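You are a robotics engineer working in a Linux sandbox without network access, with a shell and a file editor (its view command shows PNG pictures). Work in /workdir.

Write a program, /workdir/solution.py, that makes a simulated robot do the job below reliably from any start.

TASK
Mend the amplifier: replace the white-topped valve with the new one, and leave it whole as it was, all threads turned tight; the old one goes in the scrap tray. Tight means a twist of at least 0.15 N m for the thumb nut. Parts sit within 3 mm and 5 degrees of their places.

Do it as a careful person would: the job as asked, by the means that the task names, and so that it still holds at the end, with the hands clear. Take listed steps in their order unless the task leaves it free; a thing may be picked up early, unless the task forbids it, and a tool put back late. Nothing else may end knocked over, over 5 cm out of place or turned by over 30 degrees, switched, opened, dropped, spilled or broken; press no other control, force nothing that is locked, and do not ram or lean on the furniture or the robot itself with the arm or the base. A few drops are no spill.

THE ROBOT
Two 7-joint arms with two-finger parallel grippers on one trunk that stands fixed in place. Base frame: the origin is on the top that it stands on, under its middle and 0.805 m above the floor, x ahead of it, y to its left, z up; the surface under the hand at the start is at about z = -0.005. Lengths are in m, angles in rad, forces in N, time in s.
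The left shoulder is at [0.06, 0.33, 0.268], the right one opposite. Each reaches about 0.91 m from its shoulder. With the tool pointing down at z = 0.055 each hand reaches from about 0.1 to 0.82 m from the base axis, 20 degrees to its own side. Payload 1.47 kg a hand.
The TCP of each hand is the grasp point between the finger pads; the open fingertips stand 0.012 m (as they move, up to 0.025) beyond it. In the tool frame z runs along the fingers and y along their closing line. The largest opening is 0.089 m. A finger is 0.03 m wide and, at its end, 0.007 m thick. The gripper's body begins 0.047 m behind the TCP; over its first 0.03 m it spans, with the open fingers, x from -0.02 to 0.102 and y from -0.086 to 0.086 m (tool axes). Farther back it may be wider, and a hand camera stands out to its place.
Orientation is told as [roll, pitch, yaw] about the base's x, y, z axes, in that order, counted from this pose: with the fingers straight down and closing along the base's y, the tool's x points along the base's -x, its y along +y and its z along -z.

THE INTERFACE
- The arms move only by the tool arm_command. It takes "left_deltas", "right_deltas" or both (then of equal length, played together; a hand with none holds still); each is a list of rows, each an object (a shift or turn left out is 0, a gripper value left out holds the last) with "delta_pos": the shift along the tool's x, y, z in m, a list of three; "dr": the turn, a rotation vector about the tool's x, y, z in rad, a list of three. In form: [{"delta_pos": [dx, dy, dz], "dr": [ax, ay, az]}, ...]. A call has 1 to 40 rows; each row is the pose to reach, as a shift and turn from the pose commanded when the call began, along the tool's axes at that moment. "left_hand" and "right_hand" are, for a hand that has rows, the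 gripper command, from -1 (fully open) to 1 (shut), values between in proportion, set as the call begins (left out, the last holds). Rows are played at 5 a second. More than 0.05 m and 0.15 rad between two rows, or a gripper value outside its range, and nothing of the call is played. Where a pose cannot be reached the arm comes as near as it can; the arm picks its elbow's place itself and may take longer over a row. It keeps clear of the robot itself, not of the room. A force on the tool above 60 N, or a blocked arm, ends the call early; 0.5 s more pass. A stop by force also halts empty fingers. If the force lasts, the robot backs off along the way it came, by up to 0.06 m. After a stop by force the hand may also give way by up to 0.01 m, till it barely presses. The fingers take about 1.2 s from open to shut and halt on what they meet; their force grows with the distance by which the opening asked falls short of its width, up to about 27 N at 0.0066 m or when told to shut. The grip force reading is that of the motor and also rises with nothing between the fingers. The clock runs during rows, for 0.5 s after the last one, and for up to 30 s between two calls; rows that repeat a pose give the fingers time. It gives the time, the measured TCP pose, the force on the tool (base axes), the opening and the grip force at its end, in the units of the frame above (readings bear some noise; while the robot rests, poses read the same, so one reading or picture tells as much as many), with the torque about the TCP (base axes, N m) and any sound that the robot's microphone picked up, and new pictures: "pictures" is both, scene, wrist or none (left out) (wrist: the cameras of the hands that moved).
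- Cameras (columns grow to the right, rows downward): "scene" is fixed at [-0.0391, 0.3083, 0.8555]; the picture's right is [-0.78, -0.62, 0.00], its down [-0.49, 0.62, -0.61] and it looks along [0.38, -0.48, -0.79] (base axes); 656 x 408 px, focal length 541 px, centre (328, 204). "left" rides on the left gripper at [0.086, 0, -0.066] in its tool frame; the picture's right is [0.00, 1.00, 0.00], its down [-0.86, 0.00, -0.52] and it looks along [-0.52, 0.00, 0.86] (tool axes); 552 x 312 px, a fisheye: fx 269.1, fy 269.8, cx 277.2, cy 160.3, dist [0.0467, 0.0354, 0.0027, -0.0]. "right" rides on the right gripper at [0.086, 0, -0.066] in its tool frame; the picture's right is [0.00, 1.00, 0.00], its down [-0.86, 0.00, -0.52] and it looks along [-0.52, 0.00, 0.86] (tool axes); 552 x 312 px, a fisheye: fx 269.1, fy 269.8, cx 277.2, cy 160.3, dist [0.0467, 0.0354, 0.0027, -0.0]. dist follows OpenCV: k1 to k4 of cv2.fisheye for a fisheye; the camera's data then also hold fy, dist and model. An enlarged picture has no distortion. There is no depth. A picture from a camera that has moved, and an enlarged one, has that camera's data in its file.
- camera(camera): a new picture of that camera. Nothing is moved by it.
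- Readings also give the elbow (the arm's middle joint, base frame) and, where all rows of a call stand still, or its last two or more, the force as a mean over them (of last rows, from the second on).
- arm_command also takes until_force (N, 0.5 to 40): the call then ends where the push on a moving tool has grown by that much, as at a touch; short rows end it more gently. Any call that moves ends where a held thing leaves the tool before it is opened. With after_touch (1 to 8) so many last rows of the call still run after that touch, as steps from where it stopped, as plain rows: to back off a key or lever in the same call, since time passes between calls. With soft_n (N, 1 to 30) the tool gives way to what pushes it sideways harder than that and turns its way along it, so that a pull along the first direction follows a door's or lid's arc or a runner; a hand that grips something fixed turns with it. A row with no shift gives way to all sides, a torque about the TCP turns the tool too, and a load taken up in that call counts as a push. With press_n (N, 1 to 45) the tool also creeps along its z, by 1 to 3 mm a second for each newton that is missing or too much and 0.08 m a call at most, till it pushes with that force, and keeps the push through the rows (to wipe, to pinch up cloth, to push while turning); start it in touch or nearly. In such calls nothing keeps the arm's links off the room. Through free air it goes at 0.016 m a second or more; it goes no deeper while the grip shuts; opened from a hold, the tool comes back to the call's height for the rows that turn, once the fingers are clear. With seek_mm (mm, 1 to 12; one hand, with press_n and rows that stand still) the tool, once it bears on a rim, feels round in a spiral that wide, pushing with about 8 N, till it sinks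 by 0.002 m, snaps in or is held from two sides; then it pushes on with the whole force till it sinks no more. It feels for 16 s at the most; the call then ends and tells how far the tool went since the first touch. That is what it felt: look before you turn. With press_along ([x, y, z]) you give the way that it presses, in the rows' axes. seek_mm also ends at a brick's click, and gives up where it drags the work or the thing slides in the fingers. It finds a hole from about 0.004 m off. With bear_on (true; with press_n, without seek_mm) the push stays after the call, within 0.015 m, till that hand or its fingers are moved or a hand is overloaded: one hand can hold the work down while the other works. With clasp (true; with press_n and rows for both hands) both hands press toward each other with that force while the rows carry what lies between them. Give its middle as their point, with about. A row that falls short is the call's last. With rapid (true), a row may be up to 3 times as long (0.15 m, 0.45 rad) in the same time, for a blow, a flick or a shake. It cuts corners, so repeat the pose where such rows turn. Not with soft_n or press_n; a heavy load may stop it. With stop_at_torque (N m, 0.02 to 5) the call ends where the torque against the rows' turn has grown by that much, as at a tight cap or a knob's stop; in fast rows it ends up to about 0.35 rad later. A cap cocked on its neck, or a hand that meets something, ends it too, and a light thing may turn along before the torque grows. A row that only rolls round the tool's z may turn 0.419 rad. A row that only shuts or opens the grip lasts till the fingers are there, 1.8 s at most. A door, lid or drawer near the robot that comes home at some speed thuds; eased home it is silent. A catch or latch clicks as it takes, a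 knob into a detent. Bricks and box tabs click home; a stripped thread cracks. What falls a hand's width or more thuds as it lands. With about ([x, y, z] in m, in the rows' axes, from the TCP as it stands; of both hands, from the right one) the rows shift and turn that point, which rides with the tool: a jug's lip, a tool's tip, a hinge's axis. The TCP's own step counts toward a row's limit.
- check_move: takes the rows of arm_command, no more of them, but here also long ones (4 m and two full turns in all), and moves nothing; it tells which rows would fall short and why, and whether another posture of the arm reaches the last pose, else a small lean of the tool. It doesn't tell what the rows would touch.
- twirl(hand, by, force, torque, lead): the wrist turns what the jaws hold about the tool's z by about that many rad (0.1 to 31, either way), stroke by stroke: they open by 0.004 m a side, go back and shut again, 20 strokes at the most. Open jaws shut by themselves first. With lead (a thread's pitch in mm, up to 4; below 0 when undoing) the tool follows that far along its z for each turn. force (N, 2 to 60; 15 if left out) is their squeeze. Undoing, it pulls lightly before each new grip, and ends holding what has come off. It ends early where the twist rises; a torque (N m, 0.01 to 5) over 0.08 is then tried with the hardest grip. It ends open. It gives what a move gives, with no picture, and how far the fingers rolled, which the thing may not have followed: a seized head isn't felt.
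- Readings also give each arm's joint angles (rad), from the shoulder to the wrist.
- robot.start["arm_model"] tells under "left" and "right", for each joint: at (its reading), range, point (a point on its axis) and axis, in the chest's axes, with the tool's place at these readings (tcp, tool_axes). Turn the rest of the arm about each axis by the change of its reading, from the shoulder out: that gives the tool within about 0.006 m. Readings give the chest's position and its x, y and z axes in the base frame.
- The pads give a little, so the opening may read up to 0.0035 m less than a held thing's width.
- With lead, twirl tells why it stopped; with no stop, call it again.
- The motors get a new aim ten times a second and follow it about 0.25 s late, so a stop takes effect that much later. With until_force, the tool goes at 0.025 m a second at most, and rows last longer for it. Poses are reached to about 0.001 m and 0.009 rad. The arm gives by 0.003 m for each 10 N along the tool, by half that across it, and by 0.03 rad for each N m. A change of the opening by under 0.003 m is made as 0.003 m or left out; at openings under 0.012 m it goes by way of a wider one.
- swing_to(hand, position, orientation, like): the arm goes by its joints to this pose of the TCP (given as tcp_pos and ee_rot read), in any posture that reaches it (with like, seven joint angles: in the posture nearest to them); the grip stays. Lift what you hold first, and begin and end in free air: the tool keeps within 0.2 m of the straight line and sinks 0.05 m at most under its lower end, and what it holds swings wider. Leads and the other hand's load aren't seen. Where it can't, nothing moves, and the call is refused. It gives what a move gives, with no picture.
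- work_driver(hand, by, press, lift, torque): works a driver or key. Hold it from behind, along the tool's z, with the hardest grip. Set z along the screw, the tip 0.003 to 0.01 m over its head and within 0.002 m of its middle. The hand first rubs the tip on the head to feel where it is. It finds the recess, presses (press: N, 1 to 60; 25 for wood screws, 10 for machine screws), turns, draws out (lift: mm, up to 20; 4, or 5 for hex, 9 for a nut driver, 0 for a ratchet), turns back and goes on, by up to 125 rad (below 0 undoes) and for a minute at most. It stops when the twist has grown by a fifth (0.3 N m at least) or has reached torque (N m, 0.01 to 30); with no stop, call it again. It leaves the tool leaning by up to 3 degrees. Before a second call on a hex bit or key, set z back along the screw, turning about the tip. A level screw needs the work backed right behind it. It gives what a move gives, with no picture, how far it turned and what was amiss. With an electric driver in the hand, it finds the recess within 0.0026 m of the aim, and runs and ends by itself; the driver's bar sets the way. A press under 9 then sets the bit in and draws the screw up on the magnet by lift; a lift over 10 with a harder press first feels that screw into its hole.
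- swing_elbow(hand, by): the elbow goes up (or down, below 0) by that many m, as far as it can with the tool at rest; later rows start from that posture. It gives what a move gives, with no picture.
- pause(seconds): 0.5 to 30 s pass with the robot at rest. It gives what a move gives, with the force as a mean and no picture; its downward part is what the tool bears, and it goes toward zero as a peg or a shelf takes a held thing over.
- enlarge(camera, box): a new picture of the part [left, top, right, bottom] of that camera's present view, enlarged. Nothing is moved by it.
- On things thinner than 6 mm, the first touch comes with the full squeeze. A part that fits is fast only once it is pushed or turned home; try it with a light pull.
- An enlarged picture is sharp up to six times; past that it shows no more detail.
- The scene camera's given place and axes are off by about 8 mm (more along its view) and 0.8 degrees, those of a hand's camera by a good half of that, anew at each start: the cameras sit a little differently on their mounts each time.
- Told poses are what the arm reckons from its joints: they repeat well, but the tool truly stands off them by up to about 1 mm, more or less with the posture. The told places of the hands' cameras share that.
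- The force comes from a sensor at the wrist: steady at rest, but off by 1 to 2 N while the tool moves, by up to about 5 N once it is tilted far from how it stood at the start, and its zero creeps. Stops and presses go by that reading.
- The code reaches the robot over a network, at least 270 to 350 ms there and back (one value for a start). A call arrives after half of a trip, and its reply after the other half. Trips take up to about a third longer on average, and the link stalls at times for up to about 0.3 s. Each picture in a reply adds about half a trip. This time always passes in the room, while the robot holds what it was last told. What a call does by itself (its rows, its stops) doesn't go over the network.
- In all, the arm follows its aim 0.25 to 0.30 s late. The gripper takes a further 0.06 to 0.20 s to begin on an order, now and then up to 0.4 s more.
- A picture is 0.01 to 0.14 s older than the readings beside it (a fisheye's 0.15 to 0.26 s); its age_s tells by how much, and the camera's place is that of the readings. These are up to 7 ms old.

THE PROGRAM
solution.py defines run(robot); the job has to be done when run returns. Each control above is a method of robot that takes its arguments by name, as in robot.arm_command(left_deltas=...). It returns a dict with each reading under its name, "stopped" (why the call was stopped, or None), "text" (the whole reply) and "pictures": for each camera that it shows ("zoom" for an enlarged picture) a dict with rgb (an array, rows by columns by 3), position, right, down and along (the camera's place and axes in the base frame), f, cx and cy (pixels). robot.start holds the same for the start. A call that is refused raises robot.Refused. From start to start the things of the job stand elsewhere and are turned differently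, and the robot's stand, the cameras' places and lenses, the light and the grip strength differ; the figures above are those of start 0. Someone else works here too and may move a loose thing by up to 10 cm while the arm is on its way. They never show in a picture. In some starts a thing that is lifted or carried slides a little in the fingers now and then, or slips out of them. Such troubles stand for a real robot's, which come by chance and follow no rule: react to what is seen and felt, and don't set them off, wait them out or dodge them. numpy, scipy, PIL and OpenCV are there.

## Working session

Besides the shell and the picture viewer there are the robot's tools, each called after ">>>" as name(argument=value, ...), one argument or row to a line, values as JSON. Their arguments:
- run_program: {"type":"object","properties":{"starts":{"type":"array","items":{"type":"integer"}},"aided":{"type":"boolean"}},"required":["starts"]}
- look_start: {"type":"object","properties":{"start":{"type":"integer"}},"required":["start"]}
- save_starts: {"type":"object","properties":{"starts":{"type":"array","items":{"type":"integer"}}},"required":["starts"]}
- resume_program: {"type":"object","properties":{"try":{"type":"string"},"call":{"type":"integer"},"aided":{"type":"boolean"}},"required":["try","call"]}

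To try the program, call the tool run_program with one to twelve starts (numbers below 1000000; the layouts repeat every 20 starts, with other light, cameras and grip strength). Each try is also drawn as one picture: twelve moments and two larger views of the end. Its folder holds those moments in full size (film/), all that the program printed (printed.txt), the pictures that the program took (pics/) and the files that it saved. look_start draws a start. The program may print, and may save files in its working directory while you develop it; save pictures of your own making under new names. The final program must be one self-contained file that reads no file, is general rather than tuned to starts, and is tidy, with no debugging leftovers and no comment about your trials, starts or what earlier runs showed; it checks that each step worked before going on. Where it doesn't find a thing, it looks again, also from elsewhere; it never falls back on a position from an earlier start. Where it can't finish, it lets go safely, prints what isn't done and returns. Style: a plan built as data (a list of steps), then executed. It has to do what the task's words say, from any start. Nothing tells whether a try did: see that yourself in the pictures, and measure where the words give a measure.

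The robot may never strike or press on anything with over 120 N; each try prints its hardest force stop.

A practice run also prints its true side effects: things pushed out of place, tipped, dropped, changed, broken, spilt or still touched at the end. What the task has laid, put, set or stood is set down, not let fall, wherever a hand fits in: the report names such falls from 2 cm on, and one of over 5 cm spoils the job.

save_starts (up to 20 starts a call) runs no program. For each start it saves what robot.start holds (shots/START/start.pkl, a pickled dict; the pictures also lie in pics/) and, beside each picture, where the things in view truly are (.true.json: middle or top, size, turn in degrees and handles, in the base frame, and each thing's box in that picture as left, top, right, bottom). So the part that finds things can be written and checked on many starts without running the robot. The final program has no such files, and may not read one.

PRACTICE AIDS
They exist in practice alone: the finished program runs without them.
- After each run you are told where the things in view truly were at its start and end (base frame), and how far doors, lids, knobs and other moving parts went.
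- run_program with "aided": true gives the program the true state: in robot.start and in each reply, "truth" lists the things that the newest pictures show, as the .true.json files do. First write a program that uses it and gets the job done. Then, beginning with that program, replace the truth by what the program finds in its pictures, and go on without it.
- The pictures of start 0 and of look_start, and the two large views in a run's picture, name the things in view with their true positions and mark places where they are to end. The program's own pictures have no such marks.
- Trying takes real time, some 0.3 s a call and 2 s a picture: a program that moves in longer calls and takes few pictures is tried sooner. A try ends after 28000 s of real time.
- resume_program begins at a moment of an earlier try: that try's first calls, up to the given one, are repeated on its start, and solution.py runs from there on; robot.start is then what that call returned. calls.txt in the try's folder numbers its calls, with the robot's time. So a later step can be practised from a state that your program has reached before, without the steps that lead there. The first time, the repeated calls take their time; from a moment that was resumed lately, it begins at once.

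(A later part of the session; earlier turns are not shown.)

View /workdir/runs/055_start405/film.png

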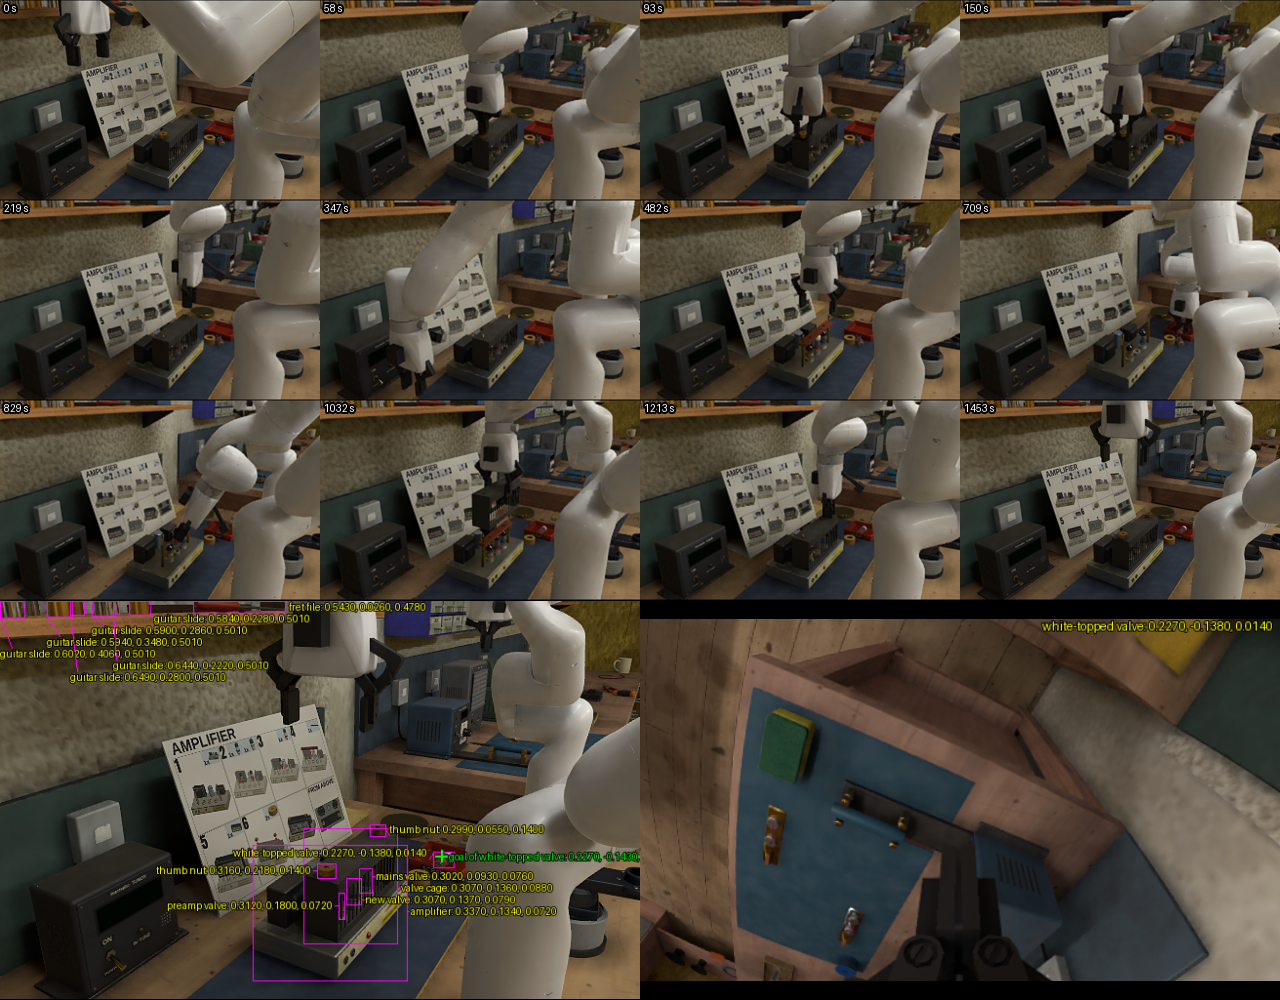

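>>> run_program(
  starts=[410,411,412,413,414,415,416,417,418,419],
)

```text
start 410: the program ran to its end; ended at 1348 s after 615 calls; force stops 0; side effects: none; picture: runs/056_start410/film.png
truly, at the start (base frame, m): valve cage middle [0.341, 0.165, 0.092], turned -89.0 degrees; new valve middle [0.253, 0.064, 0.014], turned 84.0 degrees; thumb nut middle [0.339, 0.247, 0.144], turned -89.0 degrees; thumb nut middle [0.342, 0.083, 0.144], turned -89.0 degrees; scrap tray top [0.303, -0.125, 0.007], turned -111.0 degrees; guitar slide middle [0.605, 0.29, 0.504], turned -90.0 degrees; amplifier middle [0.371, 0.165, 0.076], turned -89.0 degrees; amplifier board middle [0.326, 0.154, 0.009], turned -89.0 degrees; bench tuner switch middle [0.543, 0.443, 0.039], turned to -0.0 degrees (shut 0.0, open 50.0); amplifier leaflet middle [0.607, 0.038, 0.138], turned -89.0 degrees; scrap tray middle [0.303, -0.125, 0.016], turned -111.0 degrees
truly, at the end (base frame, m): valve cage middle [0.341, 0.165, 0.092], turned -89.0 degrees; new valve middle [0.34, 0.165, 0.082], turned -149.0 degrees; thumb nut middle [0.339, 0.247, 0.144], turned 65.0 degrees; thumb nut middle [0.342, 0.083, 0.144], turned 76.0 degrees; white-topped valve middle [0.303, -0.123, 0.017], turned 149.0 degrees; scrap tray top [0.303, -0.125, 0.007], turned -111.0 degrees; amplifier middle [0.371, 0.166, 0.076], turned -89.0 degrees; amplifier board middle [0.326, 0.155, 0.009], turned -89.0 degrees; bench tuner switch middle [0.543, 0.443, 0.039], turned to -0.0 degrees (shut 0.0, open 50.0)
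truly, parts that move: bench tuner switch turns from 0 (shut) to 50 (open) degrees: -0 at the start, -0 to -0 on the way, -0 at the end; battery tester test button slides from 0 (shut) to 4 (open) mm: -0 at the start, -0 to -0 on the way, -0 at the end; cloths drawer slides from 0 (shut) to 336 (open) mm: 30.5 at the start, 30.5 to 30.5 on the way, 30.5 at the end; height gauge switch turns from 0 (shut) to 50 (open) degrees: -0 at the start, -0 to -0 on the way, -0 at the end; height gauge slider slides from 0 (shut) to 58 (open) mm: 0 at the start, 0 to 0 on the way, 0 at the end
The amplifier is mended and the old valve is in the scrap tray.

start 411: the program ran to its end; ended at 1288 s after 582 calls; force stops 0; side effects: none; picture: runs/056_start411/film.png
truly, at the start (base frame, m): valve cage middle [0.298, 0.076, 0.09], turned -86.0 degrees; new valve middle [0.181, -0.097, 0.012], turned 10.0 degrees; thumb nut middle [0.292, 0.158, 0.143], turned -52.0 degrees; thumb nut middle [0.305, -0.006, 0.144], turned 60.0 degrees; scrap tray top [0.294, -0.208, 0.006], turned 165.0 degrees; amplifier middle [0.328, 0.078, 0.074], turned -86.0 degrees; amplifier leaflet middle [0.564, -0.04, 0.136], turned -91.0 degrees; scrap tray middle [0.294, -0.208, 0.014], turned 165.0 degrees; amplifier board middle [0.284, 0.065, 0.007], turned -86.0 degrees; bench tuner switch middle [0.484, 0.366, 0.037], turned to -0.0 degrees (shut 0.0, open 50.0); open wax tin middle [0.427, -0.355, 0.003], turned -86.0 degrees; felt polishing block middle [0.268, -0.368, 0.011], turned -86.0 degrees
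truly, at the end (base frame, m): valve cage middle [0.299, 0.075, 0.09], turned -86.0 degrees; new valve middle [0.298, 0.075, 0.081], turned -146.0 degrees; thumb nut middle [0.292, 0.157, 0.142], turned -33.0 degrees; thumb nut middle [0.305, -0.006, 0.142], turned -128.0 degrees; white-topped valve middle [0.297, -0.206, 0.016], turned 146.0 degrees; scrap tray top [0.294, -0.208, 0.006], turned 165.0 degrees; amplifier middle [0.328, 0.078, 0.074], turned -85.0 degrees; bench tuner switch middle [0.484, 0.366, 0.037], turned to -0.0 degrees (shut 0.0, open 50.0); amplifier board middle [0.284, 0.065, 0.007], turned -86.0 degrees; felt polishing block middle [0.268, -0.368, 0.011], turned -86.0 degrees
truly, parts that move: bench tuner switch turns from 0 (shut) to 50 (open) degrees: -0 at the start, -0 to -0 on the way, -0 at the end; battery tester test button slides from 0 (shut) to 4 (open) mm: -0 at the start, -0 to -0 on the way, -0 at the end; height gauge switch turns from 0 (shut) to 50 (open) degrees: -0 at the start, -0 to -0 on the way, -0 at the end; height gauge slider slides from 0 (shut) to 58 (open) mm: 0 at the start, 0 to 0 on the way, 0 at the end; strings drawer slides from 0 (shut) to 336 (open) mm: 0 at the start, 0 to 0 on the way, 0 at the end
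The amplifier is mended and the old valve is in the scrap tray.

start 412: the program ran to its end; ended at 1290 s after 603 calls; force stops 0; side effects: none; picture: runs/056_start412/film.png
truly, at the start (base frame, m): valve cage middle [0.333, 0.122, 0.094], turned -96.0 degrees; preamp valve middle [0.338, 0.165, 0.078], turned -96.0 degrees; mains valve middle [0.328, 0.078, 0.083], turned -96.0 degrees; new valve middle [0.249, 0.052, 0.016], turned -47.0 degrees; thumb nut middle [0.342, 0.203, 0.146], turned -96.0 degrees; thumb nut middle [0.324, 0.04, 0.146], turned -96.0 degrees; white-topped valve middle [0.333, 0.122, 0.085], turned -96.0 degrees; scrap tray top [0.315, -0.183, 0.01], turned -96.0 degrees; fret file middle [0.558, 0.006, 0.485], turned -99.0 degrees; fret rubber middle [0.568, -0.223, 0.512], turned 83.0 degrees; guitar slide middle [0.611, 0.213, 0.507], turned -97.0 degrees; guitar slide middle [0.617, 0.27, 0.507], turned -94.0 degrees; bushing drift middle [0.638, -0.229, 0.55], turned 84.0 degrees; punch stand middle [0.631, -0.288, 0.503], turned 84.0 degrees; pin punch middle [0.634, -0.268, 0.55], turned 84.0 degrees; guitar slide middle [0.622, 0.333, 0.507], turned -93.0 degrees
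truly, at the end (base frame, m): valve cage middle [0.334, 0.121, 0.094], turned -97.0 degrees; preamp valve middle [0.338, 0.166, 0.078], turned -96.0 degrees; mains valve middle [0.328, 0.078, 0.083], turned -96.0 degrees; new valve middle [0.333, 0.122, 0.085], turned -158.0 degrees; thumb nut middle [0.342, 0.203, 0.146], turned 65.0 degrees; thumb nut middle [0.324, 0.04, 0.146], turned 73.0 degrees; white-topped valve middle [0.312, -0.178, 0.02], turned 163.0 degrees; scrap tray top [0.316, -0.183, 0.01], turned -96.0 degrees; amplifier middle [0.363, 0.119, 0.078], turned -96.0 degrees; fret file middle [0.558, 0.006, 0.485], turned -99.0 degrees; amplifier board middle [0.318, 0.113, 0.011], turned -96.0 degrees; bench tuner switch middle [0.569, 0.372, 0.042], turned to -0.0 degrees (shut 0.0, open 50.0)
truly, parts that move: bench tuner switch turns from 0 (shut) to 50 (open) degrees: -0 at the start, -0 to -0 on the way, -0 at the end; battery tester test button slides from 0 (shut) to 4 (open) mm: -0 at the start, -0 to -0 on the way, -0 at the end; height gauge switch turns from 0 (shut) to 50 (open) degrees: -0 at the start, -0 to -0 on the way, -0 at the end; height gauge slider slides from 0 (shut) to 58 (open) mm: 0 at the start, 0 to 0 on the way, 0 at the end
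The amplifier is mended and the old valve is in the scrap tray.

start 413: the program ran to its end; ended at 1386 s after 632 calls; force stops 0; side effects: none; picture: runs/056_start413/film.png
truly, at the start (base frame, m): valve cage middle [0.288, 0.131, 0.093], turned -97.0 degrees; preamp valve middle [0.293, 0.175, 0.077], turned -97.0 degrees; mains valve middle [0.283, 0.088, 0.081], turned -97.0 degrees; new valve middle [0.267, -0.042, 0.015], turned 43.0 degrees; thumb nut middle [0.298, 0.213, 0.145], turned -97.0 degrees; thumb nut middle [0.279, 0.05, 0.146], turned 16.0 degrees; white-topped valve middle [0.288, 0.131, 0.084], turned -97.0 degrees; scrap tray top [0.239, -0.147, 0.009], turned -142.0 degrees; fret file middle [0.53, 0.076, 0.483], turned -98.0 degrees; punch stand middle [0.565, -0.251, 0.502], turned 76.0 degrees; bushing drift middle [0.58, -0.192, 0.549], turned 76.0 degrees; guitar slide middle [0.566, 0.221, 0.506], turned -97.0 degrees; guitar slide middle [0.573, 0.278, 0.506], turned -94.0 degrees; guitar slide middle [0.578, 0.34, 0.506], turned -94.0 degrees; guitar slide middle [0.626, 0.214, 0.506], turned -98.0 degrees; guitar slide middle [0.631, 0.271, 0.506], turned -96.0 degrees
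truly, at the end (base frame, m): valve cage middle [0.289, 0.131, 0.093], turned -97.0 degrees; preamp valve middle [0.294, 0.175, 0.077], turned -97.0 degrees; mains valve middle [0.284, 0.087, 0.081], turned -97.0 degrees; new valve middle [0.289, 0.131, 0.084], turned 172.0 degrees; thumb nut middle [0.298, 0.213, 0.145], turned 52.0 degrees; thumb nut middle [0.279, 0.05, 0.145], turned 27.0 degrees; white-topped valve middle [0.241, -0.144, 0.019], turned 178.0 degrees; scrap tray top [0.239, -0.147, 0.009], turned -142.0 degrees; fret file middle [0.53, 0.076, 0.483], turned -98.0 degrees; guitar slide middle [0.566, 0.221, 0.506], turned -97.0 degrees; guitar slide middle [0.573, 0.278, 0.506], turned -94.0 degrees; guitar slide middle [0.578, 0.34, 0.506], turned -94.0 degrees; amplifier middle [0.318, 0.128, 0.077], turned -97.0 degrees; guitar slide middle [0.586, 0.398, 0.506], turned -98.0 degrees; guitar slide middle [0.626, 0.214, 0.506], turned -98.0 degrees; guitar slide middle [0.639, 0.332, 0.506], turned -98.0 degrees
truly, parts that move: bench tuner switch turns from 0 (shut) to 50 (open) degrees: -0 at the start, -0 to -0 on the way, -0 at the end; cloths drawer slides from 0 (shut) to 336 (open) mm: 26.2 at the start, 26.2 to 26.2 on the way, 26.2 at the end; battery tester test button slides from 0 (shut) to 4 (open) mm: -0 at the start, -0 to -0 on the way, -0 at the end; height gauge switch turns from 0 (shut) to 50 (open) degrees: -0 at the start, -0 to -0 on the way, -0 at the end; height gauge slider slides from 0 (shut) to 58 (open) mm: 0 at the start, 0 to 0 on the way, 0 at the end
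Setback while trying to set the right nut on: the fingers did not get hold of the right nut
The amplifier is mended and the old valve is in the scrap tray.

start 414: the program ran to its end; ended at 1302 s after 613 calls; force stops 0; side effects: none; picture: runs/056_start414/film.png
truly, at the start (base frame, m): 
truly, at the end (base frame, m): 
truly, parts that move: bench tuner switch turns from 0 (shut) to 50 (open) degrees: -0 at the start, -0 to -0 on the way, -0 at the end; battery tester test button slides from 0 (shut) to 4 (open) mm: -0 at the start, -0 to -0 on the way, -0 at the end; height gauge switch turns from 0 (shut) to 50 (open) degrees: -0 at the start, -0 to -0 on the way, -0 at the end; height gauge slider slides from 0 (shut) to 58 (open) mm: 0 at the start, 0 to 0 on the way, 0 at the end; coil meter range dial turns from 0 (shut) to 140 (open) degrees: 91.1 at the start, 91.1 to 91.1 on the way, 91.1 at the end
The amplifier is mended and the old valve is in the scrap tray.

start 415: the program ran to its end; ended at 1338 s after 608 calls; force stops 0; side effects: none; picture: runs/056_start415/film.png
truly, at the start (base frame, m): 
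truly, at the end (base frame, m): valve cage middle [0.342, 0.005, 0.088], turned -92.0 degrees; preamp valve middle [0.344, 0.048, 0.072], turned -92.0 degrees; mains valve middle [0.34, -0.04, 0.076], turned -92.0 degrees; new valve middle [0.342, 0.004, 0.079], turned -153.0 degrees; thumb nut middle [0.345, 0.086, 0.14], turned -178.0 degrees; thumb nut middle [0.339, -0.078, 0.14], turned 73.0 degrees; white-topped valve middle [0.196, -0.137, 0.014], turned -43.0 degrees; scrap tray top [0.201, -0.141, 0.004], turned -103.0 degrees; guitar slide middle [0.614, 0.236, 0.501], turned -89.0 degrees; guitar slide middle [0.618, 0.294, 0.501], turned -94.0 degrees; guitar slide middle [0.614, 0.173, 0.501], turned -90.0 degrees; guitar slide middle [0.619, 0.355, 0.501], turned -93.0 degrees; guitar slide middle [0.612, 0.115, 0.501], turned -93.0 degrees; guitar slide middle [0.675, 0.232, 0.501], turned -94.0 degrees; guitar slide middle [0.676, 0.292, 0.501], turned -89.0 degrees; guitar slide middle [0.673, 0.171, 0.501], turned -92.0 degrees
truly, parts that move: bench tuner switch turns from 0 (shut) to 50 (open) degrees: -0 at the start, -0 to -0 on the way, -0 at the end; battery tester test button slides from 0 (shut) to 4 (open) mm: -0 at the start, -0 to -0 on the way, -0 at the end; height gauge switch turns from 0 (shut) to 50 (open) degrees: -0 at the start, -0 to -0 on the way, -0 at the end; strings drawer slides from 0 (shut) to 336 (open) mm: 0 at the start, 0 to 0 on the way, 0 at the end; height gauge slider slides from 0 (shut) to 58 (open) mm: 0 at the start, 0 to 0 on the way, 0 at the end
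The amplifier is mended and the old valve is in the scrap tray.

start 416: the program ran to its end; ended at 1443 s after 660 calls; force stops 0; side effects: none; picture: runs/056_start416/film.png
truly, at the start (base frame, m): valve cage middle [0.317, 0.074, 0.092], turned -86.0 degrees; new valve middle [0.193, 0.008, 0.014], turned -21.0 degrees; thumb nut middle [0.312, 0.156, 0.144], turned -86.0 degrees; thumb nut middle [0.322, -0.007, 0.145], turned -95.0 degrees; scrap tray top [0.341, -0.196, 0.007], turned 146.0 degrees; guitar slide middle [0.575, 0.212, 0.504], turned -87.0 degrees; guitar slide middle [0.635, 0.215, 0.504], turned -88.0 degrees; amplifier middle [0.347, 0.076, 0.076], turned -86.0 degrees; amplifier board middle [0.303, 0.063, 0.009], turned -86.0 degrees; amplifier leaflet middle [0.583, 0.004, 0.138], turned -90.0 degrees; bench tuner switch middle [0.507, 0.362, 0.039], turned to -0.0 degrees (shut 0.0, open 50.0); scrap tray middle [0.341, -0.196, 0.016], turned 146.0 degrees
truly, at the end (base frame, m): valve cage middle [0.318, 0.075, 0.092], turned -87.0 degrees; new valve middle [0.317, 0.075, 0.083], turned -148.0 degrees; thumb nut middle [0.312, 0.156, 0.144], turned 72.0 degrees; thumb nut middle [0.322, -0.007, 0.144], turned -35.0 degrees; white-topped valve middle [0.341, -0.197, 0.017], turned -14.0 degrees; scrap tray top [0.341, -0.195, 0.007], turned 146.0 degrees; amplifier middle [0.347, 0.076, 0.076], turned -87.0 degrees; bench tuner switch middle [0.507, 0.362, 0.039], turned to -0.0 degrees (shut 0.0, open 50.0); amplifier board middle [0.303, 0.064, 0.009], turned -86.0 degrees; felt polishing block middle [0.279, -0.369, 0.012], turned -86.0 degrees
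truly, parts that move: bench tuner switch turns from 0 (shut) to 50 (open) degrees: -0 at the start, -0 to -0 on the way, -0 at the end; battery tester test button slides from 0 (shut) to 4 (open) mm: -0 at the start, -0 to -0 on the way, -0 at the end; height gauge switch turns from 0 (shut) to 50 (open) degrees: -0 at the start, -0 to -0 on the way, -0 at the end; height gauge slider slides from 0 (shut) to 58 (open) mm: 0 at the start, 0 to 0 on the way, 0 at the end
The amplifier is mended and the old valve is in the scrap tray.

start 417: the program ran to its end; ended at 1339 s after 608 calls; force stops 0; side effects: none; picture: runs/056_start417/film.png
truly, at the start (base frame, m): 
truly, at the end (base frame, m): 
truly, parts that move: bench tuner switch turns from 0 (shut) to 50 (open) degrees: -0 at the start, -0 to -0 on the way, -0 at the end; cloths drawer slides from 0 (shut) to 336 (open) mm: 38.6 at the start, 38.6 to 38.6 on the way, 38.6 at the end; battery tester test button slides from 0 (shut) to 4 (open) mm: -0 at the start, -0 to -0 on the way, -0 at the end; height gauge switch turns from 0 (shut) to 50 (open) degrees: -0 at the start, -0 to -0 on the way, -0 at the end; strings drawer slides from 0 (shut) to 336 (open) mm: 0 at the start, 0 to 0 on the way, 0 at the end; height gauge slider slides from 0 (shut) to 58 (open) mm: 0 at the start, 0 to 0 on the way, 0 at the end
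Setback while trying to put the old valve in the scrap tray: the old valve is not where it was
The amplifier is mended and the old valve is in the scrap tray.

start 418: the program ran to its end; ended at 1483 s after 686 calls; force stops 0; side effects: none; picture: runs/056_start418/film.png
truly, at the start (base frame, m): 
truly, at the end (base frame, m): valve cage middle [0.305, 0.092, 0.093], turned -90.0 degrees; preamp valve middle [0.305, 0.136, 0.077], turned -90.0 degrees; mains valve middle [0.304, 0.048, 0.081], turned -90.0 degrees; new valve middle [0.304, 0.092, 0.084], turned 179.0 degrees; thumb nut middle [0.305, 0.174, 0.145], turned -2.0 degrees; thumb nut middle [0.304, 0.01, 0.145], turned -97.0 degrees; white-topped valve middle [0.327, -0.188, 0.019], turned -14.0 degrees; scrap tray top [0.325, -0.185, 0.009], turned -34.0 degrees; guitar slide middle [0.571, 0.27, 0.506], turned -88.0 degrees; guitar slide middle [0.571, 0.212, 0.506], turned -91.0 degrees; guitar slide middle [0.569, 0.333, 0.506], turned -87.0 degrees; fret file middle [0.538, 0.002, 0.483], turned -91.0 degrees; amplifier middle [0.335, 0.092, 0.077], turned -90.0 degrees; guitar slide middle [0.631, 0.212, 0.506], turned -91.0 degrees; amplifier board middle [0.29, 0.083, 0.01], turned -90.0 degrees; bench tuner switch middle [0.513, 0.367, 0.04], turned to -0.0 degrees (shut 0.0, open 50.0)
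truly, parts that move: bench tuner switch turns from 0 (shut) to 50 (open) degrees: -0 at the start, -0 to -0 on the way, -0 at the end; cloths drawer slides from 0 (shut) to 336 (open) mm: 0 at the start, 0 to 0 on the way, 0 at the end; battery tester test button slides from 0 (shut) to 4 (open) mm: -0 at the start, -0 to -0 on the way, -0 at the end; height gauge switch turns from 0 (shut) to 50 (open) degrees: -0 at the start, -0 to -0 on the way, -0 at the end; strings drawer slides from 0 (shut) to 336 (open) mm: 0 at the start, 0 to 0 on the way, 0 at the end; height gauge slider slides from 0 (shut) to 58 (open) mm: 0 at the start, 0 to 0 on the way, 0 at the end
Setback while trying to undo the right nut: what was held slipped out
Setback while trying to put the cage on: what was held slipped out
Setback while trying to put the cage on: what was held slipped out
The amplifier is mended and the old valve is in the scrap tray.

start 419: the program ran to its end; ended at 1495 s after 696 calls; force stops 0; side effects: none; picture: runs/056_start419/film.png
truly, at the start (base frame, m): valve cage middle [0.294, 0.05, 0.088], turned -86.0 degrees; new valve middle [0.233, -0.035, 0.01], turned -25.0 degrees; thumb nut middle [0.288, 0.131, 0.141], turned -111.0 degrees; thumb nut middle [0.3, -0.032, 0.141], turned 57.0 degrees; scrap tray top [0.323, -0.21, 0.003], turned -67.0 degrees; fret file middle [0.549, 0.044, 0.478], turned -85.0 degrees; fret rubber middle [0.552, -0.256, 0.483], turned -92.0 degrees; guitar slide middle [0.55, 0.19, 0.5], turned -86.0 degrees; guitar slide middle [0.546, 0.247, 0.5], turned -84.0 degrees; guitar slide middle [0.539, 0.309, 0.5], turned -83.0 degrees; amplifier middle [0.323, 0.052, 0.072], turned -86.0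 degrees; guitar slide middle [0.537, 0.368, 0.5], turned -87.0 degrees; amplifier leaflet middle [0.569, -0.057, 0.134], turned -87.0 degrees; amplifier board middle [0.279, 0.038, 0.005], turned -86.0 degrees; guitar slide middle [0.531, 0.428, 0.5], turned -87.0 degrees; bench tuner switch middle [0.48, 0.339, 0.035], turned to -0.0 degrees (shut 0.0, open 50.0)
truly, at the end (base frame, m): valve cage middle [0.294, 0.049, 0.088], turned -86.0 degrees; new valve middle [0.294, 0.05, 0.078], turned -146.0 degrees; thumb nut middle [0.288, 0.131, 0.14], turned 163.0 degrees; thumb nut middle [0.3, -0.032, 0.14], turned -145.0 degrees; white-topped valve middle [0.324, -0.21, 0.013], turned -27.0 degrees; scrap tray top [0.323, -0.21, 0.003], turned -67.0 degrees; guitar slide middle [0.546, 0.247, 0.5], turned -84.0 degrees; guitar slide middle [0.539, 0.309, 0.5], turned -83.0 degrees; guitar slide middle [0.55, 0.19, 0.5], turned -86.0 degrees; guitar slide middle [0.537, 0.368, 0.5], turned -87.0 degrees; fret file middle [0.549, 0.044, 0.478], turned -85.0 degrees; guitar slide middle [0.531, 0.428, 0.5], turned -87.0 degrees; amplifier middle [0.324, 0.052, 0.072], turned -86.0 degrees; bench tuner switch middle [0.48, 0.339, 0.035], turned to -0.0 degrees (shut 0.0, open 50.0); amplifier board middle [0.28, 0.039, 0.005], turned -86.0 degrees; felt polishing block middle [0.261, -0.394, 0.008], turned -86.0 degrees
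truly, parts that move: bench tuner switch turns from 0 (shut) to 50 (open) degrees: -0 at the start, -0 to -0 on the way, -0 at the end; battery tester test button slides from 0 (shut) to 4 (open) mm: -0 at the start, -0 to -0 on the way, -0 at the end; height gauge switch turns from 0 (shut) to 50 (open) degrees: -0 at the start, -0 to -0 on the way, -0 at the end; height gauge slider slides from 0 (shut) to 58 (open) mm: 0 at the start, 0 to 0 on the way, 0 at the end
The amplifier is mended and the old valve is in the scrap tray.
```

View /workdir/runs/056_start414/film.png

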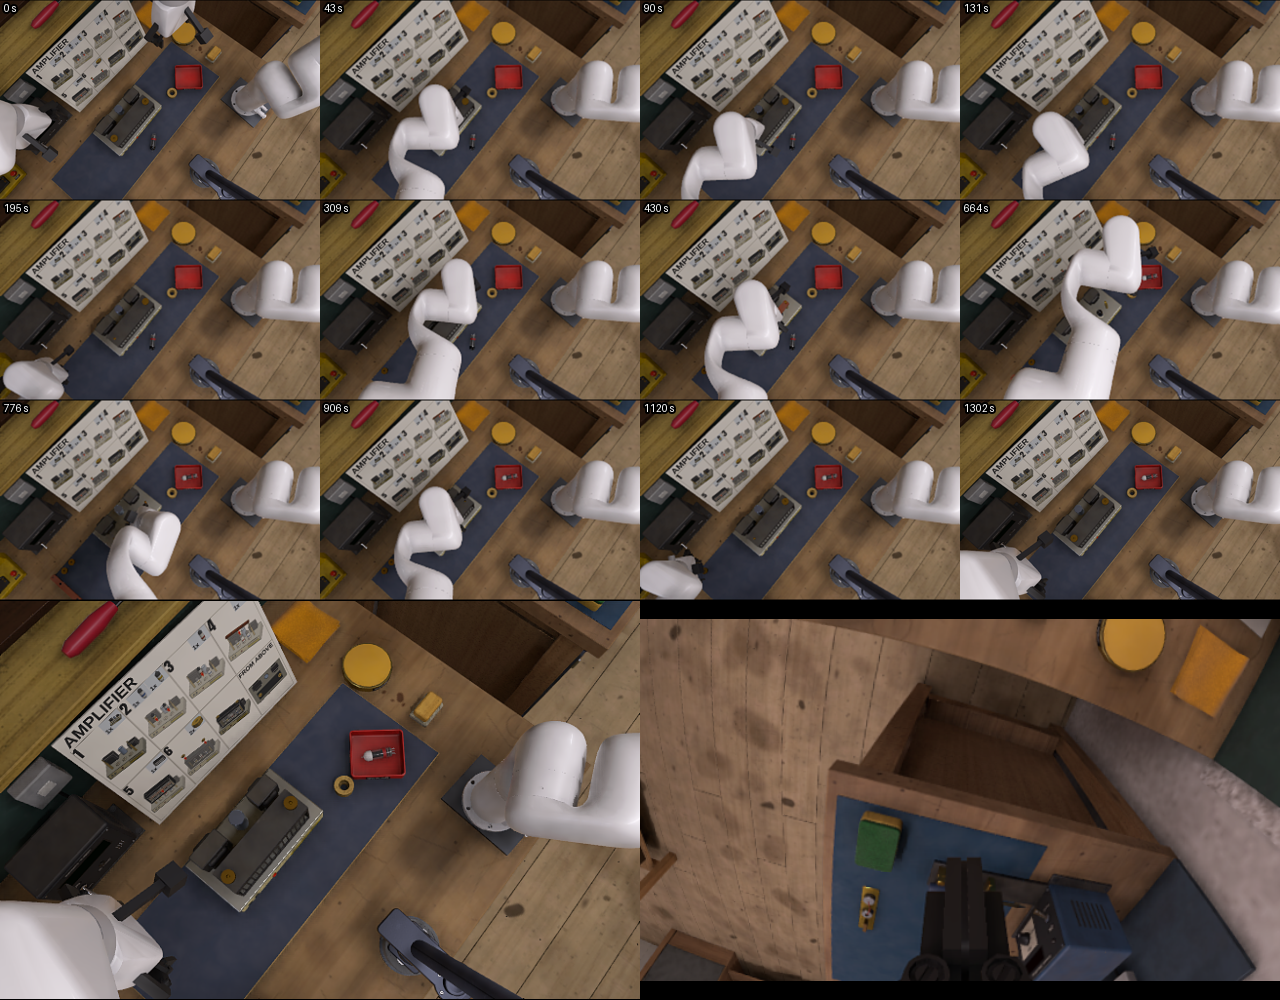

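View /workdir/runs/056_start417/film.png

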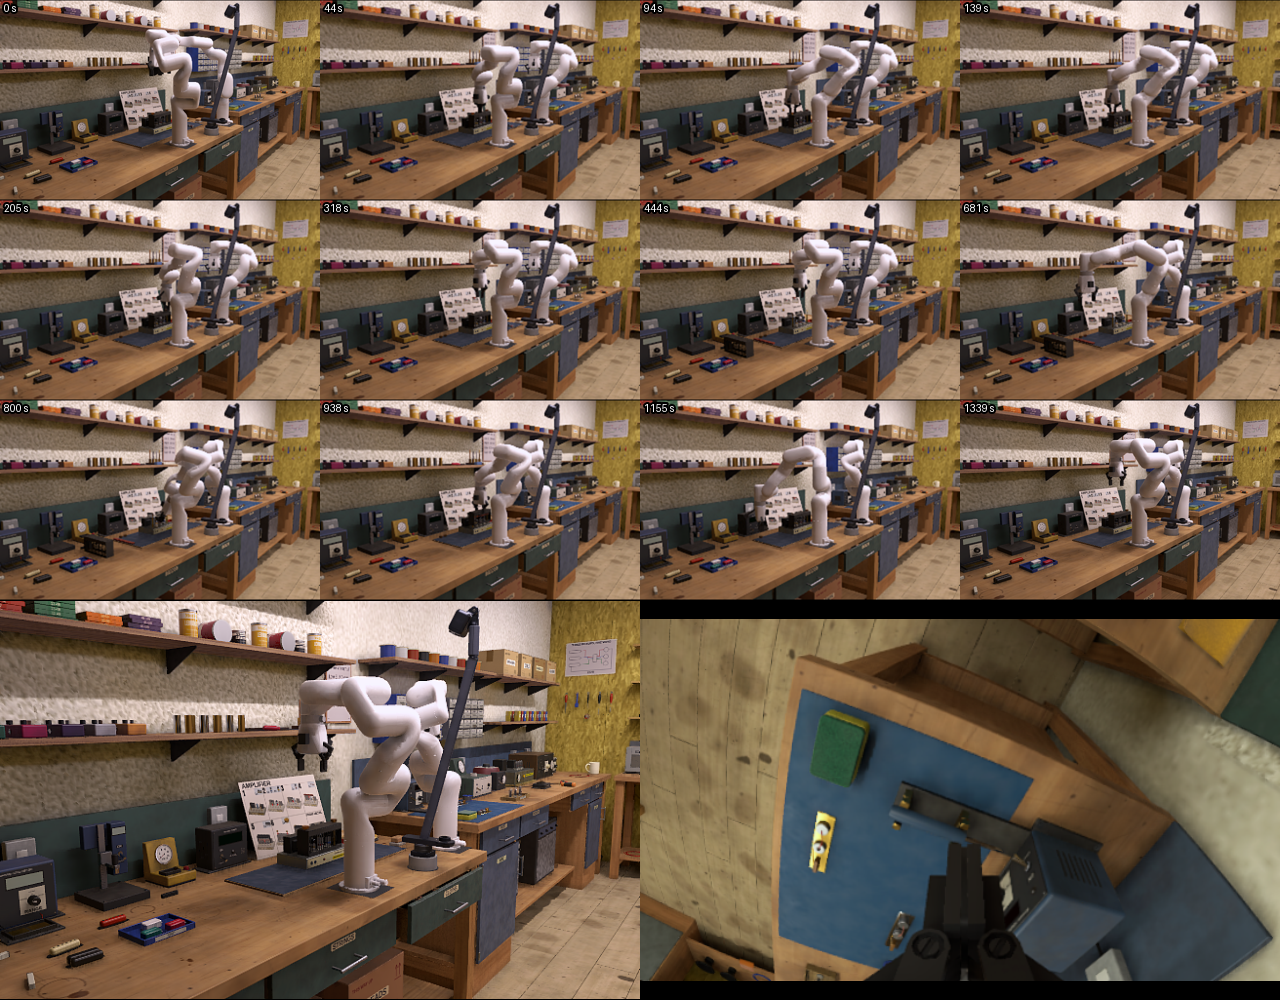

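```bash
cd /workdir && for s in 413 414 417 418; do echo == $s; cat runs/056_start$s/printed.txt; ls runs/056_start$s/pics | grep png | tail -8; done; head -5 runs/056_start417/calls.txt; grep -n "old valve is not where it was" -B30 -A12 solution.py | head -120
```

```text
== 413
Setback while trying to set the right nut on: the fingers did not get hold of the right nut
The amplifier is mended and the old valve is in the scrap tray.
629_zoom.png
684_zoom.png
686_zoom.png
687_zoom.png
688_zoom.png
690_zoom.png
691_zoom.png
692_zoom.png
== 414
The amplifier is mended and the old valve is in the scrap tray.
620_zoom.png
664_zoom.png
666_zoom.png
667_zoom.png
668_zoom.png
670_zoom.png
671_zoom.png
672_zoom.png
== 417
Setback while trying to put the old valve in the scrap tray: the old valve is not where it was
The amplifier is mended and the old valve is in the scrap tray.
614_zoom.png
659_zoom.png
661_zoom.png
662_zoom.png
663_zoom.png
665_zoom.png
666_zoom.png
667_zoom.png
== 418
Setback while trying to undo the right nut: what was held slipped out
Setback while trying to put the cage on: what was held slipped out
Setback while trying to put the cage on: what was held slipped out
The amplifier is mended and the old valve is in the scrap tray.
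688_zoom.png
740_zoom.png
742_zoom.png
743_zoom.png
744_zoom.png
746_zoom.png
747_zoom.png
748_zoom.png
1 1.9 s arm_command
2 3.2 s pause
3 7.7 s arm_command
4 10.2 s arm_command
5 10.6 s enlarge
```

```bash
cd /workdir && grep -n "is not where it was" solution.py; grep -n "^def \|^class \|^    def " solution.py | sed -n 1,200p | tr '\n' ';' | cut -c1-7000; echo; ls runs/056_start417/pics | grep png | tr '\n' ' '
```

```text
1078:        require(part.rough or self.confirm(part), f'the {part.name} is not where it was')
1105:        require(self.confirm(cage), 'the cage is not where it was')
1132:        require(self.confirm(nut), f'the {nut.name} is not where it was')
22:class Setback(Exception):;26:def require(holds, complaint):;37:def shift(x=0.0, y=0.0, z=0.0):;43:def turn(x=0.0, y=0.0, z=0.0):;49:def nudge(six):;53:def origin(pose):;57:def rotvec(pose):;61:def heading(pose):;66:def apply(pose, points):;70:def unit(vectors):;74:def wrap(angle):;78:def spread(extent, step):;83:def at_height(pose, z):;87:def level(pose, z):;94:def arc(radius, y=0.0, z=0.0, count=40, first=0.0, last=2 * np.pi):;100:def line(start, end, count=20):;104:def oblong(half_x, half_y, corner=0.005):;110:def lathe(profile, marks, lens, spacing):;167:def round_edges(profile, marks, spacing, tilt, lens):;179:def plate_edges(half_x, half_y, radius, z=0.0):;184:def grille_edges():;193:def is_red(rgb, share=0.48):;197:def is_brass(rgb):;202:class Shape:;215:    def outline(self, view, pose):;238:def guises(shape):;246:class Part:;259:    def locate(self, pose):;265:    def width(self):;269:    def height(self):;273:    def rough(self):;277:    def blocks(self):;282:    def footprint(self):;288:def list_parts():;308:def sample(image, pixels):;314:def told_pose(picture):;320:def hue_and_purity(rgb):;325:class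 View:;328:    def __init__(self, eye, picture):;336:    def camera(self):;339:    def project(self, points):;343:    def shows(self, pixels, margin=2):;347:    def onto(self, plane, points):;352:    def flatten(self, plane, half, cell):;359:    def colour(self, pose, half):;363:    def shows_hole(self, pose):;367:    def patches(self, tint):;376:    def streaks(self, plane, tint):;384:    def slide(self, shape, guess, reach, cell, taken):;408:    def match(self, shape, guess, reach, twist=0.0, depth=0.0, tilt=0.0, taken=()):;423:    def trace(self, outline, pose, reach):;441:    def gaps(self, outline, pose, edges):;445:    def support(self, outline, pose):;451:def fit(sights, guess, slack, reaches=(8, 4, 2.5)):;467:def fit_bar(views, tint, guess):;476:    def box(values):;481:    def misses(values):;487:    def refine(pitch):;501:class Eye:;505:    def __init__(self, robot, arm):;512:    def true_tool(self, tool):;515:    def camera_at(self, tool):;518:    def look(self, pose, half_x, half_y):;533:    def see(self, shape, guess, reach, twist=0.0, depth=0.0, tilt=0.0, gripped=False, loose=False):;549:    def calibrate(self, sightings, tops, felt_z):;579:def hand_balls(width):;594:def clearance(pose, balls, blocks):;606:class Arm:;609:    def __init__(self, robot, side):;617:    def read(self, reply):;628:    def polar(self, pose):;637:    def from_polar(self, reach, bearing, height, wrist, tilt_x=0.0, tilt_y=0.0):;641:    def with_wrist(self, pose, wrist):;645:    def route(self, poses, step=0.04, swing=0.13):;661:    def rows(self, path):;670:    def can_reach(self, *poses):;674:    def play(self, path, width=None, **manner):;689:    def move(self, *poses, step=0.04, width=None):;693:    def travel(self, pose, height, width=None):;702:    def swing(self, pose, flare=0.0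):;713:    def raise_elbow(self):;718:    def settle(self, pose, points=((0, 0, 0),)):;727:    def feel(self, pose, force, step=0.002):;731:    def lower(self, depth, force, step=0.002):;734:    def lift(self, height, step=0.02):;737:    def press(self, force, **manner):;741:    def back_off(self, height, outwards=0.0):;749:    def roll(self, angle, rise, width=None, step=0.41, **manner):;755:    def grip(self, width):;758:    def rest(self):;776:def valve_grasp(valve, along=0.016, lean=LEAN, side=1):;782:def top_grasp(part, pose, lean=0.0):;788:def alike(part, pose):;794:def grasps(part):;808:def spiral(step, rounds):;815:def apart(one, other):;819:class Job:;822:    def __init__(self, robot):;836:    def free_z(self, *tools):;841:    def travel(self, pose, width=None):;847:    def pass_via(self, places):;851:    def unwind(self):;857:    def overlook(self, spot, aside=shift()):;866:    def park_helper(self):;870:    def withdraw(self):;878:    def places(self, parts):;883:    def obstacles(self, but):;889:    def choose(self, options, wrist=2.4):;904:    def find_amplifier(self):;914:    def sight_nut(self, guess, reach, depth):;919:    def feel_height(self, pose, doubt):;930:    def calibrate(self):;954:    def place_amplifier(self, left, right, mat_z):;959:    def survey(self):;969:    def sight_stud(self, nut, reach):;977:    def looks_like(self, part, pose):;986:    def spot_in(self, view, part, spot):;1010:    def trace_bar(self, view, bar, spot):;1019:    def search(self, part):;1032:    def find(self, part):;1036:    def take_stock(self):;1045:    def confirm(self, part):;1053:    def holds(self, part):;1056:    def seize(self, part, pose, grasp, opening=None, sink=0.0):;1069:    def carry(self, part):;1074:    def take(self, part, grasp, opening):;1089:    def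 pinch(self, cage):;1122:    def topple(self, nut):;1141:    def pick_up(self, part):;1165:    def pick_up_straight(self, part):;1175:    def set_down(self, pose, doubt=0.008):;1189:    def room_to_take(self, part, pose):;1194:    def free_places(self, part):;1210:    def park(self):;1226:    def tip_over(self, bar):;1233:    def see_held(self):;1247:    def check_hold(self):;1250:    def offer(self, entry, holes, depth):;1263:    def turn_over(self, end, bite):;1287:    def recover(self):;1307:    def take_off(self, name):;1327:    def put_on(self, name):;1350:    def is_home(self, part):;1361:    def sight_nut_on_stud(self, nut, wrist):;1366:    def grip_nut(self, nut, wrist):;1375:    def nut_is_free(self):;1385:    def undo_nut(self, name):;1402:    def start_nut(self, name):;1423:    def tighten_nut(self, name):;1447:    def socket(self):;1452:    def find_old_valve(self):;1459:    def clear_bay(self):;1467:    def hold_amplifier(self):;1481:    def pull_old_valve(self):;1497:    def lay_in_tray(self, tray):;1517:    def is_scrapped(self, valve, tray):;1521:    def scrap_old_valve(self):;1529:    def lay_new_valve_ready(self):;1540:    def plug_new_valve(self):;1593:def attempt(robot, aim, *actions):;1604:def run(robot):;

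000_left.png 000_right.png 000_scene.png 006_zoom.png 009_zoom.png 010_zoom.png 012_zoom.png 015_zoom.png 017_zoom.png 020_zoom.png 023_zoom.png 024_zoom.png 040_zoom.png 041_zoom.png 043_zoom.png 096_zoom.png 105_zoom.png 106_zoom.png 108_zoom.png 159_zoom.png 164_zoom.png 165_zoom.png 170_zoom.png 171_zoom.png 172_zoom.png 189_zoom.png 190_zoom.png 191_zoom.png 198_zoom.png 199_zoom.png 200_zoom.png 202_zoom.png 203_zoom.png 207_zoom.png 208_zoom.png 210_zoom.png 225_zoom.png 226_zoom.png 227_zoom.png 236_zoom.png 237_zoom.png 238_zoom.png 240_zoom.png 241_zoom.png 242_zoom.png 244_zoom.png 245_zoom.png 247_zoom.png 248_zoom.png 253_zoom.png 254_zoom.png 281_zoom.png 288_zoom.png 289_zoom.png 290_zoom.png 292_zoom.png 293_zoom.png 294_zoom.png 300_zoom.png 306_zoom.png 307_zoom.png 308_zoom.png 310_zoom.png 311_zoom.png 312_zoom.png 318_zoom.png 331_zoom.png 336_zoom.png 337_zoom.png 338_zoom.png 340_zoom.png 341_zoom.png 342_zoom.png 344_zoom.png 345_zoom.png 348_zoom.png 349_zoom.png 351_zoom.png 352_zoom.png 353_zoom.png 358_zoom.png 371_zoom.png 377_zoom.png 378_zoom.png 382_zoom.png 394_zoom.png 405_zoom.png 415_zoom.png 416_zoom.png 421_zoom.png 436_zoom.png 437_zoom.png 438_zoom.png 453_zoom.png 454_zoom.png 456_zoom.png 458_zoom.png 459_zoom.png 465_zoom.png 480_zoom.png 481_zoom.png 482_zoom.png 501_zoom.png 502_zoom.png 504_zoom.png 506_zoom.png 507_zoom.png 512_zoom.png 523_zoom.png 524_zoom.png 530_zoom.png 532_zoom.png 533_zoom.png 535_zoom.png 577_zoom.png 579_zoom.png 580_zoom.png 586_zoom.png 601_zoom.png 602_zoom.png 609_zoom.png 611_zoom.png 612_zoom.png 614_zoom.png 659_zoom.png 661_zoom.png 662_zoom.png 663_zoom.png 665_zoom.png 666_zoom.png 667_zoom.png 
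```

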